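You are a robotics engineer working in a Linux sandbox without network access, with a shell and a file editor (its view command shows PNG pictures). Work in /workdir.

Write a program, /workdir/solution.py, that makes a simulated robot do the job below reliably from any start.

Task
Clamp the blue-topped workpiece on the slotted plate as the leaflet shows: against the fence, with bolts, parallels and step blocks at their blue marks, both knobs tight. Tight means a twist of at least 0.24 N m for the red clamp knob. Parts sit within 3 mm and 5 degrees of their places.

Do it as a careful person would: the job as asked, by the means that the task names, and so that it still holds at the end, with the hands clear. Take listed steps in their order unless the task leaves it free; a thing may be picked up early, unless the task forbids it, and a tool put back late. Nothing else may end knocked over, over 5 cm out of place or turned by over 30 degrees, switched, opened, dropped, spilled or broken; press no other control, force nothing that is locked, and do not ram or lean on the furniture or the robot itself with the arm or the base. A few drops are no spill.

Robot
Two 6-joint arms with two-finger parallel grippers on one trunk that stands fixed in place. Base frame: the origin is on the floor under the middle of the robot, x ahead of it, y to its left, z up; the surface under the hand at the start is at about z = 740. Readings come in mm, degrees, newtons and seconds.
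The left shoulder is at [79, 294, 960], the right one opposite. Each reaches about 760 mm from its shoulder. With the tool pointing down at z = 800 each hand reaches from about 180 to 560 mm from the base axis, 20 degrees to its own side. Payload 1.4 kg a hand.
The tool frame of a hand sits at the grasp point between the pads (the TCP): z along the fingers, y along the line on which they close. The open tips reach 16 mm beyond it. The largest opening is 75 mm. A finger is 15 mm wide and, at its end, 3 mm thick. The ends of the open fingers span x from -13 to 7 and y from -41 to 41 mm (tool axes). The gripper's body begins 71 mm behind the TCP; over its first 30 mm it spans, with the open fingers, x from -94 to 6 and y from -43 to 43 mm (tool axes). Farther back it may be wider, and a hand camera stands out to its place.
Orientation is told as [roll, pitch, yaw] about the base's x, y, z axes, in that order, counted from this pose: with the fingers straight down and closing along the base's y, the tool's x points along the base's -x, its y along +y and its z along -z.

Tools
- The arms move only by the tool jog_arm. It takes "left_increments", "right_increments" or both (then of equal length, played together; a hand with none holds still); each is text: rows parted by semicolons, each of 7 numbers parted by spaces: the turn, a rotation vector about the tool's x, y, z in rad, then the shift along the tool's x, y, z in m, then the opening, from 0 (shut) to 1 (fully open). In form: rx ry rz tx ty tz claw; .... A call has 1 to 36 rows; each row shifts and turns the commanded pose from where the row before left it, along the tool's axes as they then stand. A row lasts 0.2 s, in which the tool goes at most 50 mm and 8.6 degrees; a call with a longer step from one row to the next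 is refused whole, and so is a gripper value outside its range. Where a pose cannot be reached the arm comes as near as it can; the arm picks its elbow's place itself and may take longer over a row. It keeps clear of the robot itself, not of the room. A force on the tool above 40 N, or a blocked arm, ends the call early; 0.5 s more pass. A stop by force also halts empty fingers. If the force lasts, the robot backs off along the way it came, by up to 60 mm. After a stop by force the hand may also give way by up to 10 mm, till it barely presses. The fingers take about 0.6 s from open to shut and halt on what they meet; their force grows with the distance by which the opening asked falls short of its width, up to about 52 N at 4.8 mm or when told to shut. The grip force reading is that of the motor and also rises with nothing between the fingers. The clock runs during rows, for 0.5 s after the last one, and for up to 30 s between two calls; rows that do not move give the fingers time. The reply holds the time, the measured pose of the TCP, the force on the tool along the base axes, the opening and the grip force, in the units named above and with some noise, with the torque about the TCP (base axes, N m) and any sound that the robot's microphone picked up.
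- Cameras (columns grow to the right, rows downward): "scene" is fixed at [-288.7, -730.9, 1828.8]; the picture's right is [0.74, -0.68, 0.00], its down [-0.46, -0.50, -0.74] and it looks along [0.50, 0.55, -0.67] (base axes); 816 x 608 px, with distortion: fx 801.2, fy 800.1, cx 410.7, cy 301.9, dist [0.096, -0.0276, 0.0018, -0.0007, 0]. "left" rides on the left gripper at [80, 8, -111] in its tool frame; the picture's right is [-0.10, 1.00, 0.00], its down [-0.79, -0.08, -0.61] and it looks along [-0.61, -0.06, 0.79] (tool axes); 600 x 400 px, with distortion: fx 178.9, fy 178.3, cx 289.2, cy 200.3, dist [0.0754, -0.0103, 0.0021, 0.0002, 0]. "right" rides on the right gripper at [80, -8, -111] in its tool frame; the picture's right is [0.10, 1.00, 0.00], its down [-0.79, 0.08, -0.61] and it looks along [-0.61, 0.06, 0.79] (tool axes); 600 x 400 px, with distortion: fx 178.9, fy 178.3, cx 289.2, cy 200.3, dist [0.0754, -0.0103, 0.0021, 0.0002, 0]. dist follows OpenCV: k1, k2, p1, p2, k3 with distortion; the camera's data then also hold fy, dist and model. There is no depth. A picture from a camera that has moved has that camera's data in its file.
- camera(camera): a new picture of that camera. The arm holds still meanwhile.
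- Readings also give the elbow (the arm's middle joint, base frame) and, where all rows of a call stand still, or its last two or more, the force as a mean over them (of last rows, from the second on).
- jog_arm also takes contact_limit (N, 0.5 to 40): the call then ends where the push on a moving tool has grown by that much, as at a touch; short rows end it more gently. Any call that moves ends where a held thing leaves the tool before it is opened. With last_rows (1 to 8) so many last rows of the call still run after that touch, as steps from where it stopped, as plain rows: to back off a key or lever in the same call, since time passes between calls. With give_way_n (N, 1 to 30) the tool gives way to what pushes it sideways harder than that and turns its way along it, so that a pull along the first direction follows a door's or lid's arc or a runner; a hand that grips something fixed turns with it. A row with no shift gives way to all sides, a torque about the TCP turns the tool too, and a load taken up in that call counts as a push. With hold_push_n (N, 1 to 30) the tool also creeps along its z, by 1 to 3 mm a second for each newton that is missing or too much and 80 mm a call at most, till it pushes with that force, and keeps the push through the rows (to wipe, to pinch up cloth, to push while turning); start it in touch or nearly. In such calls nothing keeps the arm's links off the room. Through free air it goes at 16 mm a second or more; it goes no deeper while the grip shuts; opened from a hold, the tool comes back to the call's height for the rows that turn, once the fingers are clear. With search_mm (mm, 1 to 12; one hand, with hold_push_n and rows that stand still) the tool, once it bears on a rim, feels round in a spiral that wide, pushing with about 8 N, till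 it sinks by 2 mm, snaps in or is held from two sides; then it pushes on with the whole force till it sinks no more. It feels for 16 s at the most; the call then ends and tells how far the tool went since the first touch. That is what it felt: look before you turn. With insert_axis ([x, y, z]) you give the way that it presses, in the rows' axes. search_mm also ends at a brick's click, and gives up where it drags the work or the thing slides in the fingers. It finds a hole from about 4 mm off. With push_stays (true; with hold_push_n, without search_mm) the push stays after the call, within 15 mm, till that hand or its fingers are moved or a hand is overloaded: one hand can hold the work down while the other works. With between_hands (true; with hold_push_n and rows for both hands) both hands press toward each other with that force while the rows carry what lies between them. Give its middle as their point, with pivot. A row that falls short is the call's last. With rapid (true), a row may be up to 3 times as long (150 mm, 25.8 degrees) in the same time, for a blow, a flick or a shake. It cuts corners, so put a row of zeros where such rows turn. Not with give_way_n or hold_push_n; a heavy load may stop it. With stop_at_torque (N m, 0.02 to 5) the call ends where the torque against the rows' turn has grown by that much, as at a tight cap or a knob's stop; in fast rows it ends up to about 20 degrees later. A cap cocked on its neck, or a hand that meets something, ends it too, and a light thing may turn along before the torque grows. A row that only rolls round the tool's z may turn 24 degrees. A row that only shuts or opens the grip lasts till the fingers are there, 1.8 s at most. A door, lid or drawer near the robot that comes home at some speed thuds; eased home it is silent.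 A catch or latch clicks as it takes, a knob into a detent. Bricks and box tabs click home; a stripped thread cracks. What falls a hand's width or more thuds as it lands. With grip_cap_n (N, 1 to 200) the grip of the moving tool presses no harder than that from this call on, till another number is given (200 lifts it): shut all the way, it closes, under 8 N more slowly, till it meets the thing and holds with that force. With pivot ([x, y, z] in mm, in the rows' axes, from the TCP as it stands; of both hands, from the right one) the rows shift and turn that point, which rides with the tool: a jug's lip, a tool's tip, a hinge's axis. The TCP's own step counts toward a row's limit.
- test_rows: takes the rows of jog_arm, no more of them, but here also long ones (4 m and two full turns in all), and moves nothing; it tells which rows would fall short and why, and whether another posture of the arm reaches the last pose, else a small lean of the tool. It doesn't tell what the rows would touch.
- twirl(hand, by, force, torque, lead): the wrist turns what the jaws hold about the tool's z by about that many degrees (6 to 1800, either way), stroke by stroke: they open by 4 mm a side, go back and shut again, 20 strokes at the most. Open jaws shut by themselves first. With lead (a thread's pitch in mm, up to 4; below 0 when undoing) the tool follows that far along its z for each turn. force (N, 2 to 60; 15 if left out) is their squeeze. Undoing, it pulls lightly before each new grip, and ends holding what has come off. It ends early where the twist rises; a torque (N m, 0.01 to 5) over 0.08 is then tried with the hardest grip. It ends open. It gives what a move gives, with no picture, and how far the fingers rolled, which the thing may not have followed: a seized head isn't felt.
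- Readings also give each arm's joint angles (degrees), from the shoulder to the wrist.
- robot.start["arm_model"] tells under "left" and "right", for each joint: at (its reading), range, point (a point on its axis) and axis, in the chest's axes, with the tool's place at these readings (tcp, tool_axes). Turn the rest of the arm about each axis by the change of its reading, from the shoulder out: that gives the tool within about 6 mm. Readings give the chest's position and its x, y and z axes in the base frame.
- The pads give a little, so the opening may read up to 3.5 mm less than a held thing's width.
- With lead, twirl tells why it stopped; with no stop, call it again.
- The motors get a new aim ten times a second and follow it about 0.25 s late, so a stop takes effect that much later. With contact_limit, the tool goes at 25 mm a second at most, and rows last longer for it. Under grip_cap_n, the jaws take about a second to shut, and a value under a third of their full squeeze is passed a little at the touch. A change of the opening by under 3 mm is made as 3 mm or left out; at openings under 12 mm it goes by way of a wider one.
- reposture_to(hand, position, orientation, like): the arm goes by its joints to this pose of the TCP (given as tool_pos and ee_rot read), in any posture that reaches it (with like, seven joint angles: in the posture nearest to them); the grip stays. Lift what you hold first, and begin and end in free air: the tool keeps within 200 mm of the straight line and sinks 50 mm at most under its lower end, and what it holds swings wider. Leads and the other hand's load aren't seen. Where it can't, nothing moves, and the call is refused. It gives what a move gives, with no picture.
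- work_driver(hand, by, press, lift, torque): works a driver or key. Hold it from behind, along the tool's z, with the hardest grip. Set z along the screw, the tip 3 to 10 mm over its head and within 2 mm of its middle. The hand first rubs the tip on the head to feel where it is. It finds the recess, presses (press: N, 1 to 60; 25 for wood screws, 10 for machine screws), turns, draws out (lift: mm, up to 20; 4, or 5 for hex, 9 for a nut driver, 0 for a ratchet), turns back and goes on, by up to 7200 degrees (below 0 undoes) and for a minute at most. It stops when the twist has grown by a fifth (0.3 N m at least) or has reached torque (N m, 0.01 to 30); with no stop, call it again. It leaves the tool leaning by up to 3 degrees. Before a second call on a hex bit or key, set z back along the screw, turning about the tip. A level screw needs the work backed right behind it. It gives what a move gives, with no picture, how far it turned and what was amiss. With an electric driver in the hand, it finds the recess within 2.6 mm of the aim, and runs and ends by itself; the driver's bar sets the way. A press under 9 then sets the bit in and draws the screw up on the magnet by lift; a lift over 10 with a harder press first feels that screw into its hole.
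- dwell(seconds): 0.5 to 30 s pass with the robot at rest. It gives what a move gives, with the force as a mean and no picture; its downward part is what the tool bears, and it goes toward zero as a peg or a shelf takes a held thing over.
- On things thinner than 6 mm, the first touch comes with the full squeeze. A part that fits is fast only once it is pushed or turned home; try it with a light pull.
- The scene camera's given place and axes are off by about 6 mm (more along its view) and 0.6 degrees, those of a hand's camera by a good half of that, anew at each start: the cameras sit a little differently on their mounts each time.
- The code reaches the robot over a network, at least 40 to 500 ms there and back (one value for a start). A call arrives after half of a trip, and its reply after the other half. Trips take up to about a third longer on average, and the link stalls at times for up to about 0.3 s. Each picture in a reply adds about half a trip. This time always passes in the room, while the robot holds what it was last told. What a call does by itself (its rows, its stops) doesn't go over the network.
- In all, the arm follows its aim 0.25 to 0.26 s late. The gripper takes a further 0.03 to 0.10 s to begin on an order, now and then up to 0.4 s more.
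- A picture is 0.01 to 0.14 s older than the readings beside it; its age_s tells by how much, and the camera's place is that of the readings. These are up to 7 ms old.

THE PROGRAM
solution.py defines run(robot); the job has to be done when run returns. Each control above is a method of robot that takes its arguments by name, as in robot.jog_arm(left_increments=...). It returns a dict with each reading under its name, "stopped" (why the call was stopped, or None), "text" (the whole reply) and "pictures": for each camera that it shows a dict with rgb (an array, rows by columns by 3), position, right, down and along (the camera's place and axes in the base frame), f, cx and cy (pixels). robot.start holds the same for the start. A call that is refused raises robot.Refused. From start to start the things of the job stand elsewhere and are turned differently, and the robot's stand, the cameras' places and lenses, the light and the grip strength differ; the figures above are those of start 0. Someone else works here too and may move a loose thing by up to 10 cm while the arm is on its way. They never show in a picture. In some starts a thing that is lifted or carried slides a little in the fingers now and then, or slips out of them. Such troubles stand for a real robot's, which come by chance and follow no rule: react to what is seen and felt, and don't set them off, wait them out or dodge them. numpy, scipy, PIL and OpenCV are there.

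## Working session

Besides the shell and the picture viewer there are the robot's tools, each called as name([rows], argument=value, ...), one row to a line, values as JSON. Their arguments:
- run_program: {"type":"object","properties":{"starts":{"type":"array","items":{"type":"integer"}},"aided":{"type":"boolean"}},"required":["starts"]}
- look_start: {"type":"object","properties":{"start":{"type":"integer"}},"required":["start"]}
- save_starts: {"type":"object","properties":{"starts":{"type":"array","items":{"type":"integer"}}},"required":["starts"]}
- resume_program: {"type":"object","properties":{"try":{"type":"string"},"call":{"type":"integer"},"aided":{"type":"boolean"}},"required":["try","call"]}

Start 0 reads:
time_s: 0.0
left_tool_pos: [338.3, 204.3, 965.3]
left_ee_rot: [0.3, -0.3, -0.1]
left_force: [-0.2, -0.3, 0.9]
left_wrist_torque: [0.02, -0.02, -0.02]
left_grip_width: 75.0
left_gripper_force: 0.1
left_joint angles: [16.7, 13.9, 0.0, 92.3, 73.7, 90.4, 16.6]
left_elbow: [139.9, 276.1, 1216.0]
right_tool_pos: [279.7, -439.6, 990.9]
right_ee_rot: [-0.7, -0.1, -0.2]
right_force: [-0.2, 0.6, -0.1]
right_wrist_torque: [-0.02, -0.03, 0.01]
right_grip_width: 75.0
right_gripper_force: 0.1
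right_joint angles: [-27.6, 5.3, 0.0, 96.5, 77.7, 90.6, -27.3]
right_elbow: [100.1, -321.0, 1223.0]
chest position: [-0.0, -0.0, 960.2]
chest axes: [[1.0, 0.0, 0.0], [0.0, 1.0, 0.0], [0.0, 0.0, 1.0]]
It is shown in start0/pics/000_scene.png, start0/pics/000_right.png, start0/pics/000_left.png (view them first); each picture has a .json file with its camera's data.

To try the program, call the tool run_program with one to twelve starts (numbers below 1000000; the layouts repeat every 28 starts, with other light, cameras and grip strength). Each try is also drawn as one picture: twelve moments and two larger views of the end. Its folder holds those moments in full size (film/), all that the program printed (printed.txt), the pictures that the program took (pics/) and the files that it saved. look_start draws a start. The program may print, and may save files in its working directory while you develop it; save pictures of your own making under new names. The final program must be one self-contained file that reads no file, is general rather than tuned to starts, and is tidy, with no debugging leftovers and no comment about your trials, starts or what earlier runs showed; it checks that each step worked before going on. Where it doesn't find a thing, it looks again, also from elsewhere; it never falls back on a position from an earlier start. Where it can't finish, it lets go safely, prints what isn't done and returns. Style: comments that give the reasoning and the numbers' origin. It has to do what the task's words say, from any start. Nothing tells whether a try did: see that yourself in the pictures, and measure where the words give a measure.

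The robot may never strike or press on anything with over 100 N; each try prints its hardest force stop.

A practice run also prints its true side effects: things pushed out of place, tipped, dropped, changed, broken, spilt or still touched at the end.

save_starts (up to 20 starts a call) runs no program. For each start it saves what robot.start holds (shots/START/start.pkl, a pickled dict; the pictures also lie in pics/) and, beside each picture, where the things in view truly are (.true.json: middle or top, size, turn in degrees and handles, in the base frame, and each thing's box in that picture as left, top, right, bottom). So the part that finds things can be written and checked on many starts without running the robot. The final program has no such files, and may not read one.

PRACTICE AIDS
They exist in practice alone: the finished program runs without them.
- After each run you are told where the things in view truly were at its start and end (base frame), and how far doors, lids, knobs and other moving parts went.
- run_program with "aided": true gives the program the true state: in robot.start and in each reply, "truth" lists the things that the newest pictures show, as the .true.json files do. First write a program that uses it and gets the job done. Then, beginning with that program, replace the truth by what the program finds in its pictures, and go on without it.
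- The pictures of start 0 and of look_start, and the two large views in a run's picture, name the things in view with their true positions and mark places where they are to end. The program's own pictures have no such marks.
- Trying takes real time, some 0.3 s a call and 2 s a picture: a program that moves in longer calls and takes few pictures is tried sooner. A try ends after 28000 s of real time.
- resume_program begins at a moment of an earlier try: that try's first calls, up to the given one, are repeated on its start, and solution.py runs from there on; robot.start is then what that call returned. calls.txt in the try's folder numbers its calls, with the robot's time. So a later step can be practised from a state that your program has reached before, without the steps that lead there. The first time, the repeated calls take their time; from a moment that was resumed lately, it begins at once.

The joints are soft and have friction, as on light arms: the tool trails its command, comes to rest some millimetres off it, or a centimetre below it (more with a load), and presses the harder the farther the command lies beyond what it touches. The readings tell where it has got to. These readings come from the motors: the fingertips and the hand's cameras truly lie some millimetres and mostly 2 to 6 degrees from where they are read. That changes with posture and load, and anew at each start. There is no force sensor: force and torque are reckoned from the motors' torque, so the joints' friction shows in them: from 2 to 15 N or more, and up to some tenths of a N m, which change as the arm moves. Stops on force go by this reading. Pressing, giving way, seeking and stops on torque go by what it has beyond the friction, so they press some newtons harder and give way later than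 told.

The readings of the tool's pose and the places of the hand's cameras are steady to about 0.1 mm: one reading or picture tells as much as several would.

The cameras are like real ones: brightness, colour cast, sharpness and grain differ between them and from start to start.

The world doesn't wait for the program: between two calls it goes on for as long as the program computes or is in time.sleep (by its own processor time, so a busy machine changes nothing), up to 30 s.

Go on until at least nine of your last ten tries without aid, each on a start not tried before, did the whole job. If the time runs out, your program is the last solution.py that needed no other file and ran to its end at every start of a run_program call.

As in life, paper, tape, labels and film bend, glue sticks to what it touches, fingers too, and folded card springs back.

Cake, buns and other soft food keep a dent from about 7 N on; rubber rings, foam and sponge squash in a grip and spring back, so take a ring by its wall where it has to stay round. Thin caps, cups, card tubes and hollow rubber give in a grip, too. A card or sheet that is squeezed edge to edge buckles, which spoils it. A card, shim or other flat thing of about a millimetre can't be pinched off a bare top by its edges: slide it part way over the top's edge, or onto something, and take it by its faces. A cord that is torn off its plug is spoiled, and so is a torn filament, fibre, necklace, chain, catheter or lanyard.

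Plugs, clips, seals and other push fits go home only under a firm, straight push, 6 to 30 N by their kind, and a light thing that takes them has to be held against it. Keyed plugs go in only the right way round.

```bash
cd /workdir; ls -laR . | head -50; cat start0/pics/*.json | head -150
```

```text
.:
total 16
drwxr-xr-x  4 agent agent 4096 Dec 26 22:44 .
drwxr-xr-x 22 root  root  4096 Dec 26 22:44 ..
drwxr-xr-x  2 agent agent 4096 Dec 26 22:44 pics
drwxr-xr-x  3 agent agent 4096 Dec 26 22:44 start0

./pics:
total 8
drwxr-xr-x 2 agent agent 4096 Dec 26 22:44 .
drwxr-xr-x 4 agent agent 4096 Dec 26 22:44 ..

./start0:
total 12
drwxr-xr-x 3 agent agent 4096 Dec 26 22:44 .
drwxr-xr-x 4 agent agent 4096 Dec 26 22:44 ..
drwxr-xr-x 2 agent agent 4096 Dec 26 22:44 pics

./start0/pics:
total 1268
drwxr-xr-x 2 agent agent   4096 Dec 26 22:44 .
drwxr-xr-x 3 agent agent   4096 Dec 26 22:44 ..
-rw-r--r-- 1 agent agent    272 Jan  1  1970 000_left.json
-rw-r--r-- 1 agent agent 300605 Jan  1  1970 000_left.png
-rw-r--r-- 1 agent agent    276 Jan  1  1970 000_right.json
-rw-r--r-- 1 agent agent 329241 Jan  1  1970 000_right.png
-rw-r--r-- 1 agent agent    274 Jan  1  1970 000_scene.json
-rw-r--r-- 1 agent agent 639514 Jan  1  1970 000_scene.png
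{"position": [257.5, 212.4, 1075.8], "right": [0.097, 0.9953, 0.0068], "down": [0.7843, -0.0807, 0.6151], "along": [0.6128, -0.0543, -0.7885], "f": 178.9, "cx": 289.2, "cy": 200.3, "fy": 178.3, "dist": [0.0754, -0.0103, 0.0021, 0.0002, 0], "model": "radial", "age_s": 0.1}{"position": [198.4, -445.9, 1101.5], "right": [-0.0955, 0.9954, -0.0112], "down": [0.7864, 0.0823, 0.6123], "along": [0.6104, 0.0497, -0.7906], "f": 178.9, "cx": 289.2, "cy": 200.3, "fy": 178.3, "dist": [0.0754, -0.0103, 0.0021, 0.0002, 0], "model": "radial", "age_s": 0.118}{"position": [-288.7, -730.9, 1828.8], "right": [0.7373, -0.6756, 0.0], "down": [-0.455, -0.4965, -0.7393], "along": [0.4995, 0.545, -0.6734], "f": 801.2, "cx": 410.7, "cy": 301.9, "fy": 800.1, "dist": [0.096, -0.0276, 0.0018, -0.0007, 0], "model": "radial", "age_s": 0.105}
```

View /workdir/start0/pics/000_scene.png

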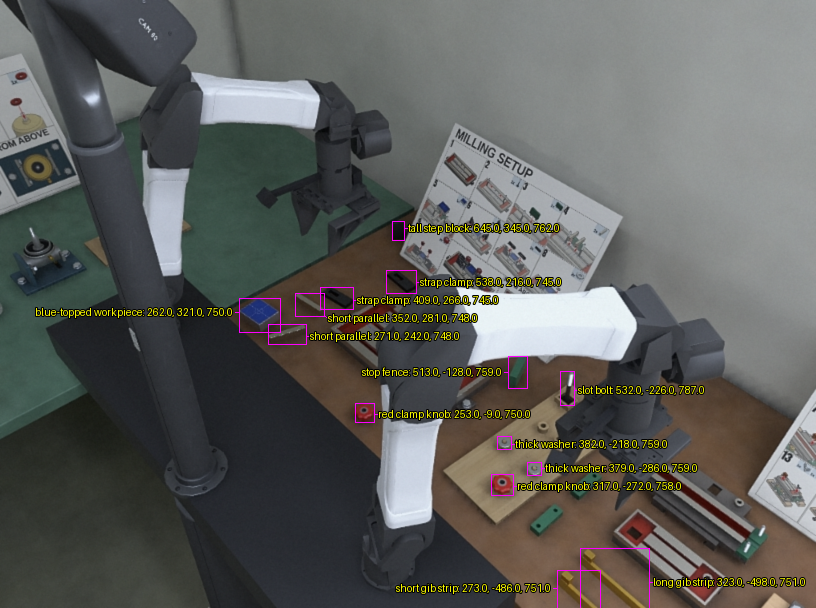

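View /workdir/start0/pics/000_right.png

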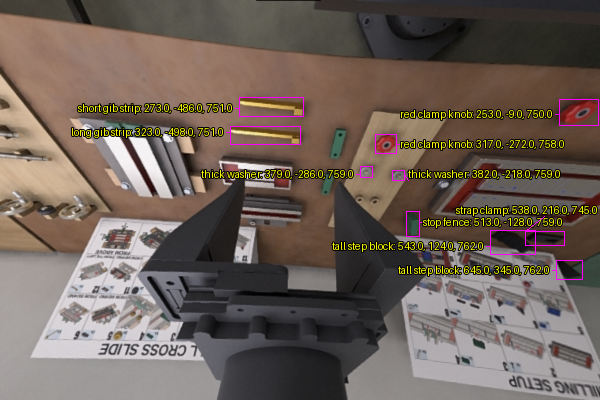

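View /workdir/start0/pics/000_left.png

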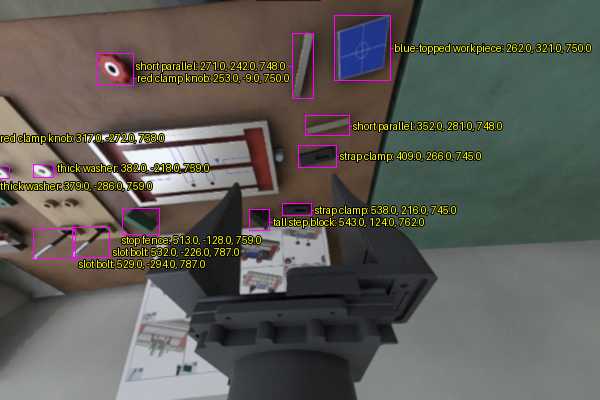

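save_starts(starts=[0,1,2,3,4,5,6,7,8,9,10,11,12,13,14,15,16,17,18,19])

```text
shots/0: start.pkl, pics/000_scene.true.json, pics/000_right.true.json, pics/000_left.true.json
shots/1: start.pkl, pics/000_scene.true.json, pics/000_right.true.json, pics/000_left.true.json
shots/2: start.pkl, pics/000_scene.true.json, pics/000_right.true.json, pics/000_left.true.json
shots/3: start.pkl, pics/000_scene.true.json, pics/000_right.true.json, pics/000_left.true.json
shots/4: start.pkl, pics/000_scene.true.json, pics/000_right.true.json, pics/000_left.true.json
shots/5: start.pkl, pics/000_scene.true.json, pics/000_right.true.json, pics/000_left.true.json
shots/6: start.pkl, pics/000_scene.true.json, pics/000_right.true.json, pics/000_left.true.json
shots/7: start.pkl, pics/000_scene.true.json, pics/000_right.true.json, pics/000_left.true.json
shots/8: start.pkl, pics/000_scene.true.json, pics/000_right.true.json, pics/000_left.true.json
shots/9: start.pkl, pics/000_scene.true.json, pics/000_right.true.json, pics/000_left.true.json
shots/10: start.pkl, pics/000_scene.true.json, pics/000_right.true.json, pics/000_left.true.json
shots/11: start.pkl, pics/000_scene.true.json, pics/000_right.true.json, pics/000_left.true.json
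shots/12: start.pkl, pics/000_scene.true.json, pics/000_right.true.json, pics/000_left.true.json
shots/13: start.pkl, pics/000_scene.true.json, pics/000_right.true.json, pics/000_left.true.json
shots/14: start.pkl, pics/000_scene.true.json, pics/000_right.true.json, pics/000_left.true.json
shots/15: start.pkl, pics/000_scene.true.json, pics/000_right.true.json, pics/000_left.true.json
shots/16: start.pkl, pics/000_scene.true.json, pics/000_right.true.json, pics/000_left.true.json
shots/17: start.pkl, pics/000_scene.true.json, pics/000_right.true.json, pics/000_left.true.json
shots/18: start.pkl, pics/000_scene.true.json, pics/000_right.true.json, pics/000_left.true.json
shots/19: start.pkl, pics/000_scene.true.json, pics/000_right.true.json, pics/000_left.true.json
```

look_start(start=1)

```text
time_s: 0.0
left_tool_pos: [249.6, 478.0, 963.7]
left_ee_rot: [0.6, 0.1, 0.2]
left_force: [-0.3, 0.0, 0.2]
left_wrist_torque: [0.0, -0.02, 0.04]
left_grip_width: 74.9
left_gripper_force: 0.0
left_joint angles: [-37.0, 4.6, 0.0, 103.5, 71.5, 90.6, -36.8]
left_elbow: [93.1, 325.0, 1223.0]
right_tool_pos: [274.6, -447.2, 963.9]
right_ee_rot: [-0.5, 0.6, -0.1]
right_force: [-0.5, -0.7, -0.5]
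right_wrist_torque: [-0.01, 0.0, 0.0]
right_grip_width: 74.9
right_gripper_force: 0.1
right_joint angles: [-29.3, 5.8, 0.0, 102.3, 72.2, 90.7, -29.1]
right_elbow: [101.0, -323.0, 1223.1]
chest position: [0.1, -0.2, 959.9]
chest axes: [[1.0, 0.0004, 0.0], [-0.0004, 1.0, 0.0], [0.0, 0.0, 1.0]]
pictures: runs/002_start1/pics/000_scene.png, runs/002_start1/pics/000_right.png, runs/002_start1/pics/000_left.png
```

```bash
cd /workdir; ls -R shots/0 runs; cat shots/0/pics/000_scene.true.json; echo; cat shots/0/pics/000_left.true.json; echo; python3 -c "
import pickle
d=pickle.load(open('shots/0/start.pkl','rb'))
for k,v in d.items():
    if k=='pictures':
        for c,p in v.items(): print(c,{a:(b if a!='rgb' else b.shape) for a,b in p.items()})
    else: print(k,v)
"; nproc; free -g; python3 -c "import cv2,scipy,numpy,sys;print(cv2.__version__,scipy.__version__,numpy.__version__,sys.version)"; pip list 2>/dev/null
```

```text
runs:
002_start1

runs/002_start1:
pics

runs/002_start1/pics:
000_left.json
000_left.png
000_right.json
000_right.png
000_scene.json
000_scene.png

shots/0:
pics
start.pkl

shots/0/pics:
000_left.json
000_left.png
000_left.true.json
000_right.json
000_right.png
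000_right.true.json
000_scene.json
000_scene.png
000_scene.true.json
{"time_s": 0.0, "things": [{"name": "stop fence", "centre": [513.0, -128.0, 759.0], "size": [56.0, 14.0, 38.0], "yaw": -157.0, "tilt": 0, "foot_top_z": [740.0, 778.0], "box": [508, 356, 527, 388]}, {"name": "blue-topped workpiece", "centre": [262.0, 321.0, 750.0], "size": [60.0, 50.0, 20.0], "yaw": 96.0, "tilt": 0, "foot_top_z": [740.0, 760.0], "box": [239, 298, 280, 332]}, {"name": "slot bolt", "centre": [532.0, -226.0, 787.0], "size": [22.0, 17.0, 78.0], "yaw": -93.0, "tilt": 0, "foot_top_z": [748.0, 826.0], "box": [560, 371, 574, 405]}, {"name": "short parallel", "centre": [271.0, 242.0, 748.0], "size": [10.0, 70.0, 16.0], "yaw": 72.0, "tilt": 0, "foot_top_z": [740.0, 756.0], "box": [268, 324, 306, 344]}, {"name": "tall step block", "centre": [543.0, 124.0, 762.0], "size": [45.0, 25.0, 45.0], "yaw": 83.0, "tilt": 0, "foot_top_z": [740.0, 785.0]}, {"name": "strap clamp", "centre": [409.0, 266.0, 745.0], "size": [70.0, 24.0, 10.0], "yaw": -82.0, "tilt": 0, "foot_top_z": [740.0, 750.0], "box": [320, 287, 353, 309]}, {"name": "thick washer", "centre": [382.0, -218.0, 759.0], "size": [22.0, 22.0, 4.0], "yaw": -93.0, "tilt": 0, "foot_top_z": [757.0, 761.0], "box": [497, 436, 511, 449]}, {"name": "slot bolt", "centre": [529.0, -294.0, 787.0], "size": [22.0, 17.0, 78.0], "yaw": -93.0, "tilt": 0, "foot_top_z": [748.0, 826.0]}, {"name": "short parallel", "centre": [352.0, 281.0, 748.0], "size": [10.0, 70.0, 16.0], "yaw": -173.0, "tilt": 0, "foot_top_z": [740.0, 756.0], "box": [295, 293, 324, 316]}, {"name": "tall step block", "centre": [645.0, 345.0, 762.0], "size": [45.0, 25.0, 45.0], "yaw": -131.0, "tilt": 0, "foot_top_z": [740.0, 785.0], "box": [392, 221, 404, 240]}, {"name": "strap clamp", "centre": [538.0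, 216.0, 745.0], "size": [70.0, 24.0, 10.0], "yaw": -94.0, "tilt": 0, "foot_top_z": [740.0, 750.0], "box": [386, 270, 416, 293]}, {"name": "thick washer", "centre": [379.0, -286.0, 759.0], "size": [22.0, 22.0, 4.0], "yaw": -93.0, "tilt": 0, "foot_top_z": [757.0, 761.0], "box": [527, 462, 541, 475]}, {"name": "red clamp knob", "centre": [253.0, -9.0, 750.0], "size": [31.0, 31.0, 20.0], "yaw": -31.0, "tilt": 0, "foot_top_z": [740.0, 760.0], "box": [355, 403, 374, 422]}, {"name": "red clamp knob", "centre": [317.0, -272.0, 758.0], "size": [31.0, 31.0, 20.0], "yaw": 178.0, "tilt": 0, "foot_top_z": [748.0, 768.0], "box": [491, 474, 513, 495]}, {"name": "short gib strip", "centre": [273.0, -486.0, 751.0], "size": [15.0, 110.0, 22.0], "yaw": 0.0, "tilt": 0, "foot_top_z": [740.0, 762.0], "box": [557, 570, 600, 611]}, {"name": "long gib strip", "centre": [323.0, -498.0, 751.0], "size": [15.0, 134.0, 22.0], "yaw": 0.0, "tilt": 0, "foot_top_z": [740.0, 762.0], "box": [580, 548, 649, 612]}]}
{"time_s": 0.0, "things": [{"name": "stop fence", "centre": [513.0, -128.0, 759.0], "size": [56.0, 14.0, 38.0], "yaw": -157.0, "tilt": 0, "foot_top_z": [740.0, 778.0], "box": [122, 208, 159, 234]}, {"name": "blue-topped workpiece", "centre": [262.0, 321.0, 750.0], "size": [60.0, 50.0, 20.0], "yaw": 96.0, "tilt": 0, "foot_top_z": [740.0, 760.0], "box": [334, 15, 390, 80]}, {"name": "slot bolt", "centre": [532.0, -226.0, 787.0], "size": [22.0, 17.0, 78.0], "yaw": -93.0, "tilt": 0, "foot_top_z": [748.0, 826.0], "box": [72, 227, 109, 257]}, {"name": "short parallel", "centre": [271.0, 242.0, 748.0], "size": [10.0, 70.0, 16.0], "yaw": 72.0, "tilt": 0, "foot_top_z": [740.0, 756.0], "box": [292, 33, 313, 98]}, {"name": "tall step block", "centre": [543.0, 124.0, 762.0], "size": [45.0, 25.0, 45.0], "yaw":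 83.0, "tilt": 0, "foot_top_z": [740.0, 785.0], "box": [249, 209, 269, 230]}, {"name": "strap clamp", "centre": [409.0, 266.0, 745.0], "size": [70.0, 24.0, 10.0], "yaw": -82.0, "tilt": 0, "foot_top_z": [740.0, 750.0], "box": [298, 145, 336, 167]}, {"name": "thick washer", "centre": [382.0, -218.0, 759.0], "size": [22.0, 22.0, 4.0], "yaw": -93.0, "tilt": 0, "foot_top_z": [757.0, 761.0], "box": [33, 164, 53, 177]}, {"name": "slot bolt", "centre": [529.0, -294.0, 787.0], "size": [22.0, 17.0, 78.0], "yaw": -93.0, "tilt": 0, "foot_top_z": [748.0, 826.0], "box": [33, 229, 75, 259]}, {"name": "short parallel", "centre": [352.0, 281.0, 748.0], "size": [10.0, 70.0, 16.0], "yaw": -173.0, "tilt": 0, "foot_top_z": [740.0, 756.0], "box": [305, 115, 349, 135]}, {"name": "tall step block", "centre": [645.0, 345.0, 762.0], "size": [45.0, 25.0, 45.0], "yaw": -131.0, "tilt": 0, "foot_top_z": [740.0, 785.0]}, {"name": "strap clamp", "centre": [538.0, 216.0, 745.0], "size": [70.0, 24.0, 10.0], "yaw": -94.0, "tilt": 0, "foot_top_z": [740.0, 750.0], "box": [282, 203, 311, 215]}, {"name": "thick washer", "centre": [379.0, -286.0, 759.0], "size": [22.0, 22.0, 4.0], "yaw": -93.0, "tilt": 0, "foot_top_z": [757.0, 761.0], "box": [-12, 166, 9, 178]}, {"name": "red clamp knob", "centre": [253.0, -9.0, 750.0], "size": [31.0, 31.0, 20.0], "yaw": -31.0, "tilt": 0, "foot_top_z": [740.0, 760.0], "box": [96, 53, 133, 85]}, {"name": "red clamp knob", "centre": [317.0, -272.0, 758.0], "size": [31.0, 31.0, 20.0], "yaw": 178.0, "tilt": 0, "foot_top_z": [748.0, 768.0], "box": [-33, 127, -17, 148]}, {"name": "short gib strip", "centre": [273.0, -486.0, 751.0], "size": [15.0, 110.0, 22.0], "yaw": 0.0, "tilt": 0, "foot_top_z": [740.0, 762.0]}, {"name": "long gib strip", "centre": [323.0, -498.0, 751.0], "size": [15.0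, 134.0, 22.0], "yaw": 0.0, "tilt": 0, "foot_top_z": [740.0, 762.0]}]}
stopped None
text time_s: 0.0
left_tool_pos: [338.3, 204.3, 965.3]
left_ee_rot: [0.3, -0.3, -0.1]
left_force: [-0.2, -0.3, 0.9]
left_wrist_torque: [0.02, -0.02, -0.02]
left_grip_width: 75.0
left_gripper_force: 0.1
left_joint angles: [16.7, 13.9, 0.0, 92.3, 73.7, 90.4, 16.6]
left_elbow: [139.9, 276.1, 1216.0]
right_tool_pos: [279.7, -439.6, 990.9]
right_ee_rot: [-0.7, -0.1, -0.2]
right_force: [-0.2, 0.6, -0.1]
right_wrist_torque: [-0.02, -0.03, 0.01]
right_grip_width: 75.0
right_gripper_force: 0.1
right_joint angles: [-27.6, 5.3, 0.0, 96.5, 77.7, 90.6, -27.3]
right_elbow: [100.1, -321.0, 1223.0]
chest position: [-0.0, -0.0, 960.2]
chest axes: [[1.0, 0.0, 0.0], [0.0, 1.0, 0.0], [0.0, 0.0, 1.0]]
time_s 0.0
left_tool_pos [338.3, 204.3, 965.3]
left_ee_rot [0.3, -0.3, -0.1]
left_force [-0.2, -0.3, 0.9]
left_wrist_torque [0.02, -0.02, -0.02]
left_grip_width 75.0
left_gripper_force 0.1
left_joint angles [16.7, 13.9, 0.0, 92.3, 73.7, 90.4, 16.6]
left_elbow [139.9, 276.1, 1216.0]
right_tool_pos [279.7, -439.6, 990.9]
right_ee_rot [-0.7, -0.1, -0.2]
right_force [-0.2, 0.6, -0.1]
right_wrist_torque [-0.02, -0.03, 0.01]
right_grip_width 75.0
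right_gripper_force 0.1
right_joint angles [-27.6, 5.3, 0.0, 96.5, 77.7, 90.6, -27.3]
right_elbow [100.1, -321.0, 1223.0]
chest position [-0.0, -0.0, 960.2]
chest axes [[1.0, 0.0, 0.0], [0.0, 1.0, 0.0], [0.0, 0.0, 1.0]]
scene {'position': array([-288.7, -730.9, 1828.8]), 'right': array([ 0.7373, -0.6756,  0.    ]), 'down': array([-0.455 , -0.4965, -0.7393]), 'along': array([ 0.4995,  0.545 , -0.6734]), 'f': 801.2, 'cx': 410.7, 'cy': 301.9, 'fy': 800.1, 'dist': array([ 0.096 , -0.0276,  0.0018, -0.0007,  0.    ]), 'model': 'radial', 'age_s': 0.105, 'rgb': (608, 816, 3)}
right {'position': array([ 198.4, -445.9, 1101.5]), 'right': array([-0.0955,  0.9954, -0.0112]), 'down': array([0.7864, 0.0823, 0.6123]), 'along': array([ 0.6104,  0.0497, -0.7906]), 'f': 178.9, 'cx': 289.2, 'cy': 200.3, 'fy': 178.3, 'dist': array([ 0.0754, -0.0103,  0.0021,  0.0002,  0.    ]), 'model': 'radial', 'age_s': 0.118, 'rgb': (400, 600, 3)}
left {'position': array([ 257.5,  212.4, 1075.8]), 'right': array([0.097 , 0.9953, 0.0068]), 'down': array([ 0.7843, -0.0807,  0.6151]), 'along': array([ 0.6128, -0.0543, -0.7885]), 'f': 178.9, 'cx': 289.2, 'cy': 200.3, 'fy': 178.3, 'dist': array([ 0.0754, -0.0103,  0.0021,  0.0002,  0.    ]), 'model': 'radial', 'age_s': 0.1, 'rgb': (400, 600, 3)}
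arm_model {'left': {'at': [16.71, 13.86, 0.0, 92.27, 73.65, 90.35, 16.62], 'range': [[-148.0, 173.0], [-88.0, 118.0], [0.0, 0.0], [2.0, 175.0], [-88.0, 88.0], [2.0, 178.0], [-118.0, 118.0]], 'point': [[60.0, 300.0, -40.9], [79.1, 294.2, 0.0], [79.1, 294.2, 0.0], [139.7, 276.0, 256.3], [381.1, 203.6, 245.9], [419.2, 192.2, 172.0], [381.6, 203.7, 136.6]], 'axis': [[0.0, 0.0, -1.0], [0.2875, 0.9578, 0.0], [0.0, 0.0, 0.0], [0.2875, 0.9578, 0.0], [0.2875, 0.9578, 0.0], [0.9578, -0.2875, 0.0038], [-0.0054, -0.0048, 1.0]], 'slides': [False, False, False, False, False, False, False], 'tcp': [338.3, 204.4, 5.4], 'tool_axes': [[-1.0, 0.0016, -0.0054], [0.0015, 1.0, 0.0048], [0.0054, 0.0048, -1.0]]}, 'right': {'at': [-27.57, 5.34, 0.0, 96.55, 77.66, 90.58, -27.33], 'range': [[-148.0, 173.0], [-88.0, 118.0], [0.0, 0.0], [2.0, 175.0], [-88.0, 88.0], [2.0, 178.0], [-118.0, 118.0]], 'point': [[60.0, -300.0, -40.9], [77.7, -309.2, 0.0], [77.7, -309.2, 0.0], [99.5, -320.6, 262.9], [323.0, -437.3, 271.1], [358.5, -455.9, 197.4], [323.6, -438.0, 161.8]], 'axis': [[0.0, 0.0, 1.0], [0.4628, 0.8865, 0.0], [0.0, 0.0, 0.0], [0.4628, 0.8865, 0.0], [0.4628, 0.8865, 0.0], [-0.8864, 0.4628, -0.0078], [0.0022, -0.0127, -0.9999]], 'slides': [False, False, False, False, False, False, False], 'tcp': [279.9, -439.5, 30.7], 'tool_axes': [[-1.0, 0.0042, -0.0023], [0.0042, 0.9999, -0.0127], [0.0022, -0.0127, -0.9999]]}}
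2
               total        used        free      shared  buff/cache   available
Mem:               3           0           3           0           0           3
Swap:              0           0           0
4.12.0 1.16.1 2.3.5 3.13.15 (main, Aug  5 2026, 12:25:43) [GCC 15.3.0]
```

View /workdir/runs/002_start1/pics/000_scene.png

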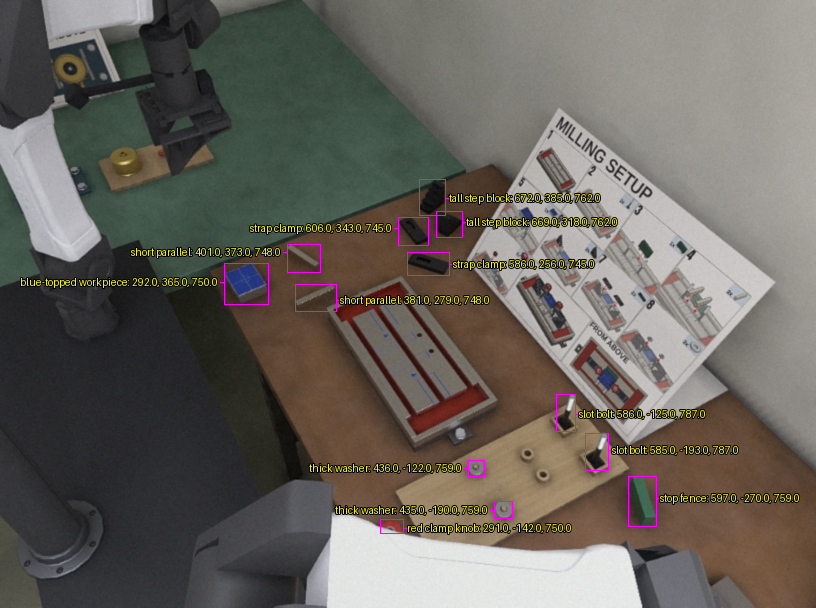

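View /workdir/shots/0/pics/000_scene.png

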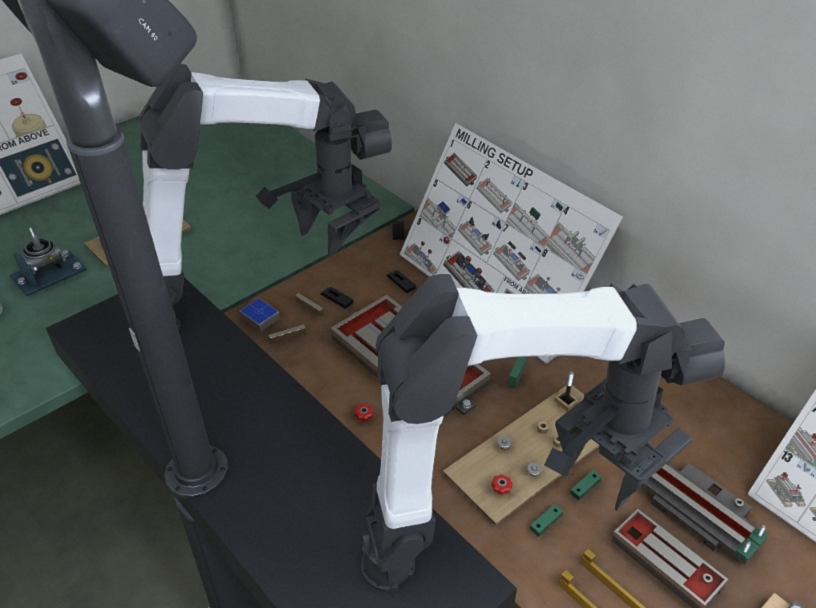

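```bash
cd /workdir; mkdir -p tmp; cat > mont.py <<'E'
import sys,cv2,numpy as np
def mont(files,out,cols=3,scale=1.0,labels=None):
    ims=[cv2.imread(f) if isinstance(f,str) else f for f in files]
    ims=[cv2.resize(i,None,fx=scale,fy=scale,interpolation=cv2.INTER_AREA if scale<1 else cv2.INTER_CUBIC) for i in ims]
    h=max(i.shape[0] for i in ims);w=max(i.shape[1] for i in ims)
    rows=(len(ims)+cols-1)//cols
    M=np.zeros((rows*h,cols*w,3),np.uint8)
    for k,i in enumerate(ims):
        r,c=divmod(k,cols);M[r*h:r*h+i.shape[0],c*w:c*w+i.shape[1]]=i
        if labels: cv2.putText(M,str(labels[k]),(c*w+5,r*h+18),0,0.6,(0,255,255),2)
    cv2.imwrite(out,M)
if __name__=='__main__':
    mont(sys.argv[4:],sys.argv[1],int(sys.argv[2]),float(sys.argv[3]),labels=[f.split('/')[-1][:-4] for f in sys.argv[4:]])
E
python3 -c "
from mont import *
mont([f'shots/{i}/pics/000_scene.png' for i in range(2,11)],'tmp/m1.png',3,0.75,list(range(2,11)))
mont([f'shots/{i}/pics/000_scene.png' for i in range(11,20)],'tmp/m2.png',3,0.75,list(range(11,20)))
"
```

```text
(no output)
```

save_starts(starts=[20,21,22,23,24,25,26,27])

```text
shots/20: start.pkl, pics/000_scene.true.json, pics/000_right.true.json, pics/000_left.true.json
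shots/21: start.pkl, pics/000_scene.true.json, pics/000_right.true.json, pics/000_left.true.json
shots/22: start.pkl, pics/000_scene.true.json, pics/000_right.true.json, pics/000_left.true.json
shots/23: start.pkl, pics/000_scene.true.json, pics/000_right.true.json, pics/000_left.true.json
shots/24: start.pkl, pics/000_scene.true.json, pics/000_right.true.json, pics/000_left.true.json
shots/25: start.pkl, pics/000_scene.true.json, pics/000_right.true.json, pics/000_left.true.json
shots/26: start.pkl, pics/000_scene.true.json, pics/000_right.true.json, pics/000_left.true.json
shots/27: start.pkl, pics/000_scene.true.json, pics/000_right.true.json, pics/000_left.true.json
```

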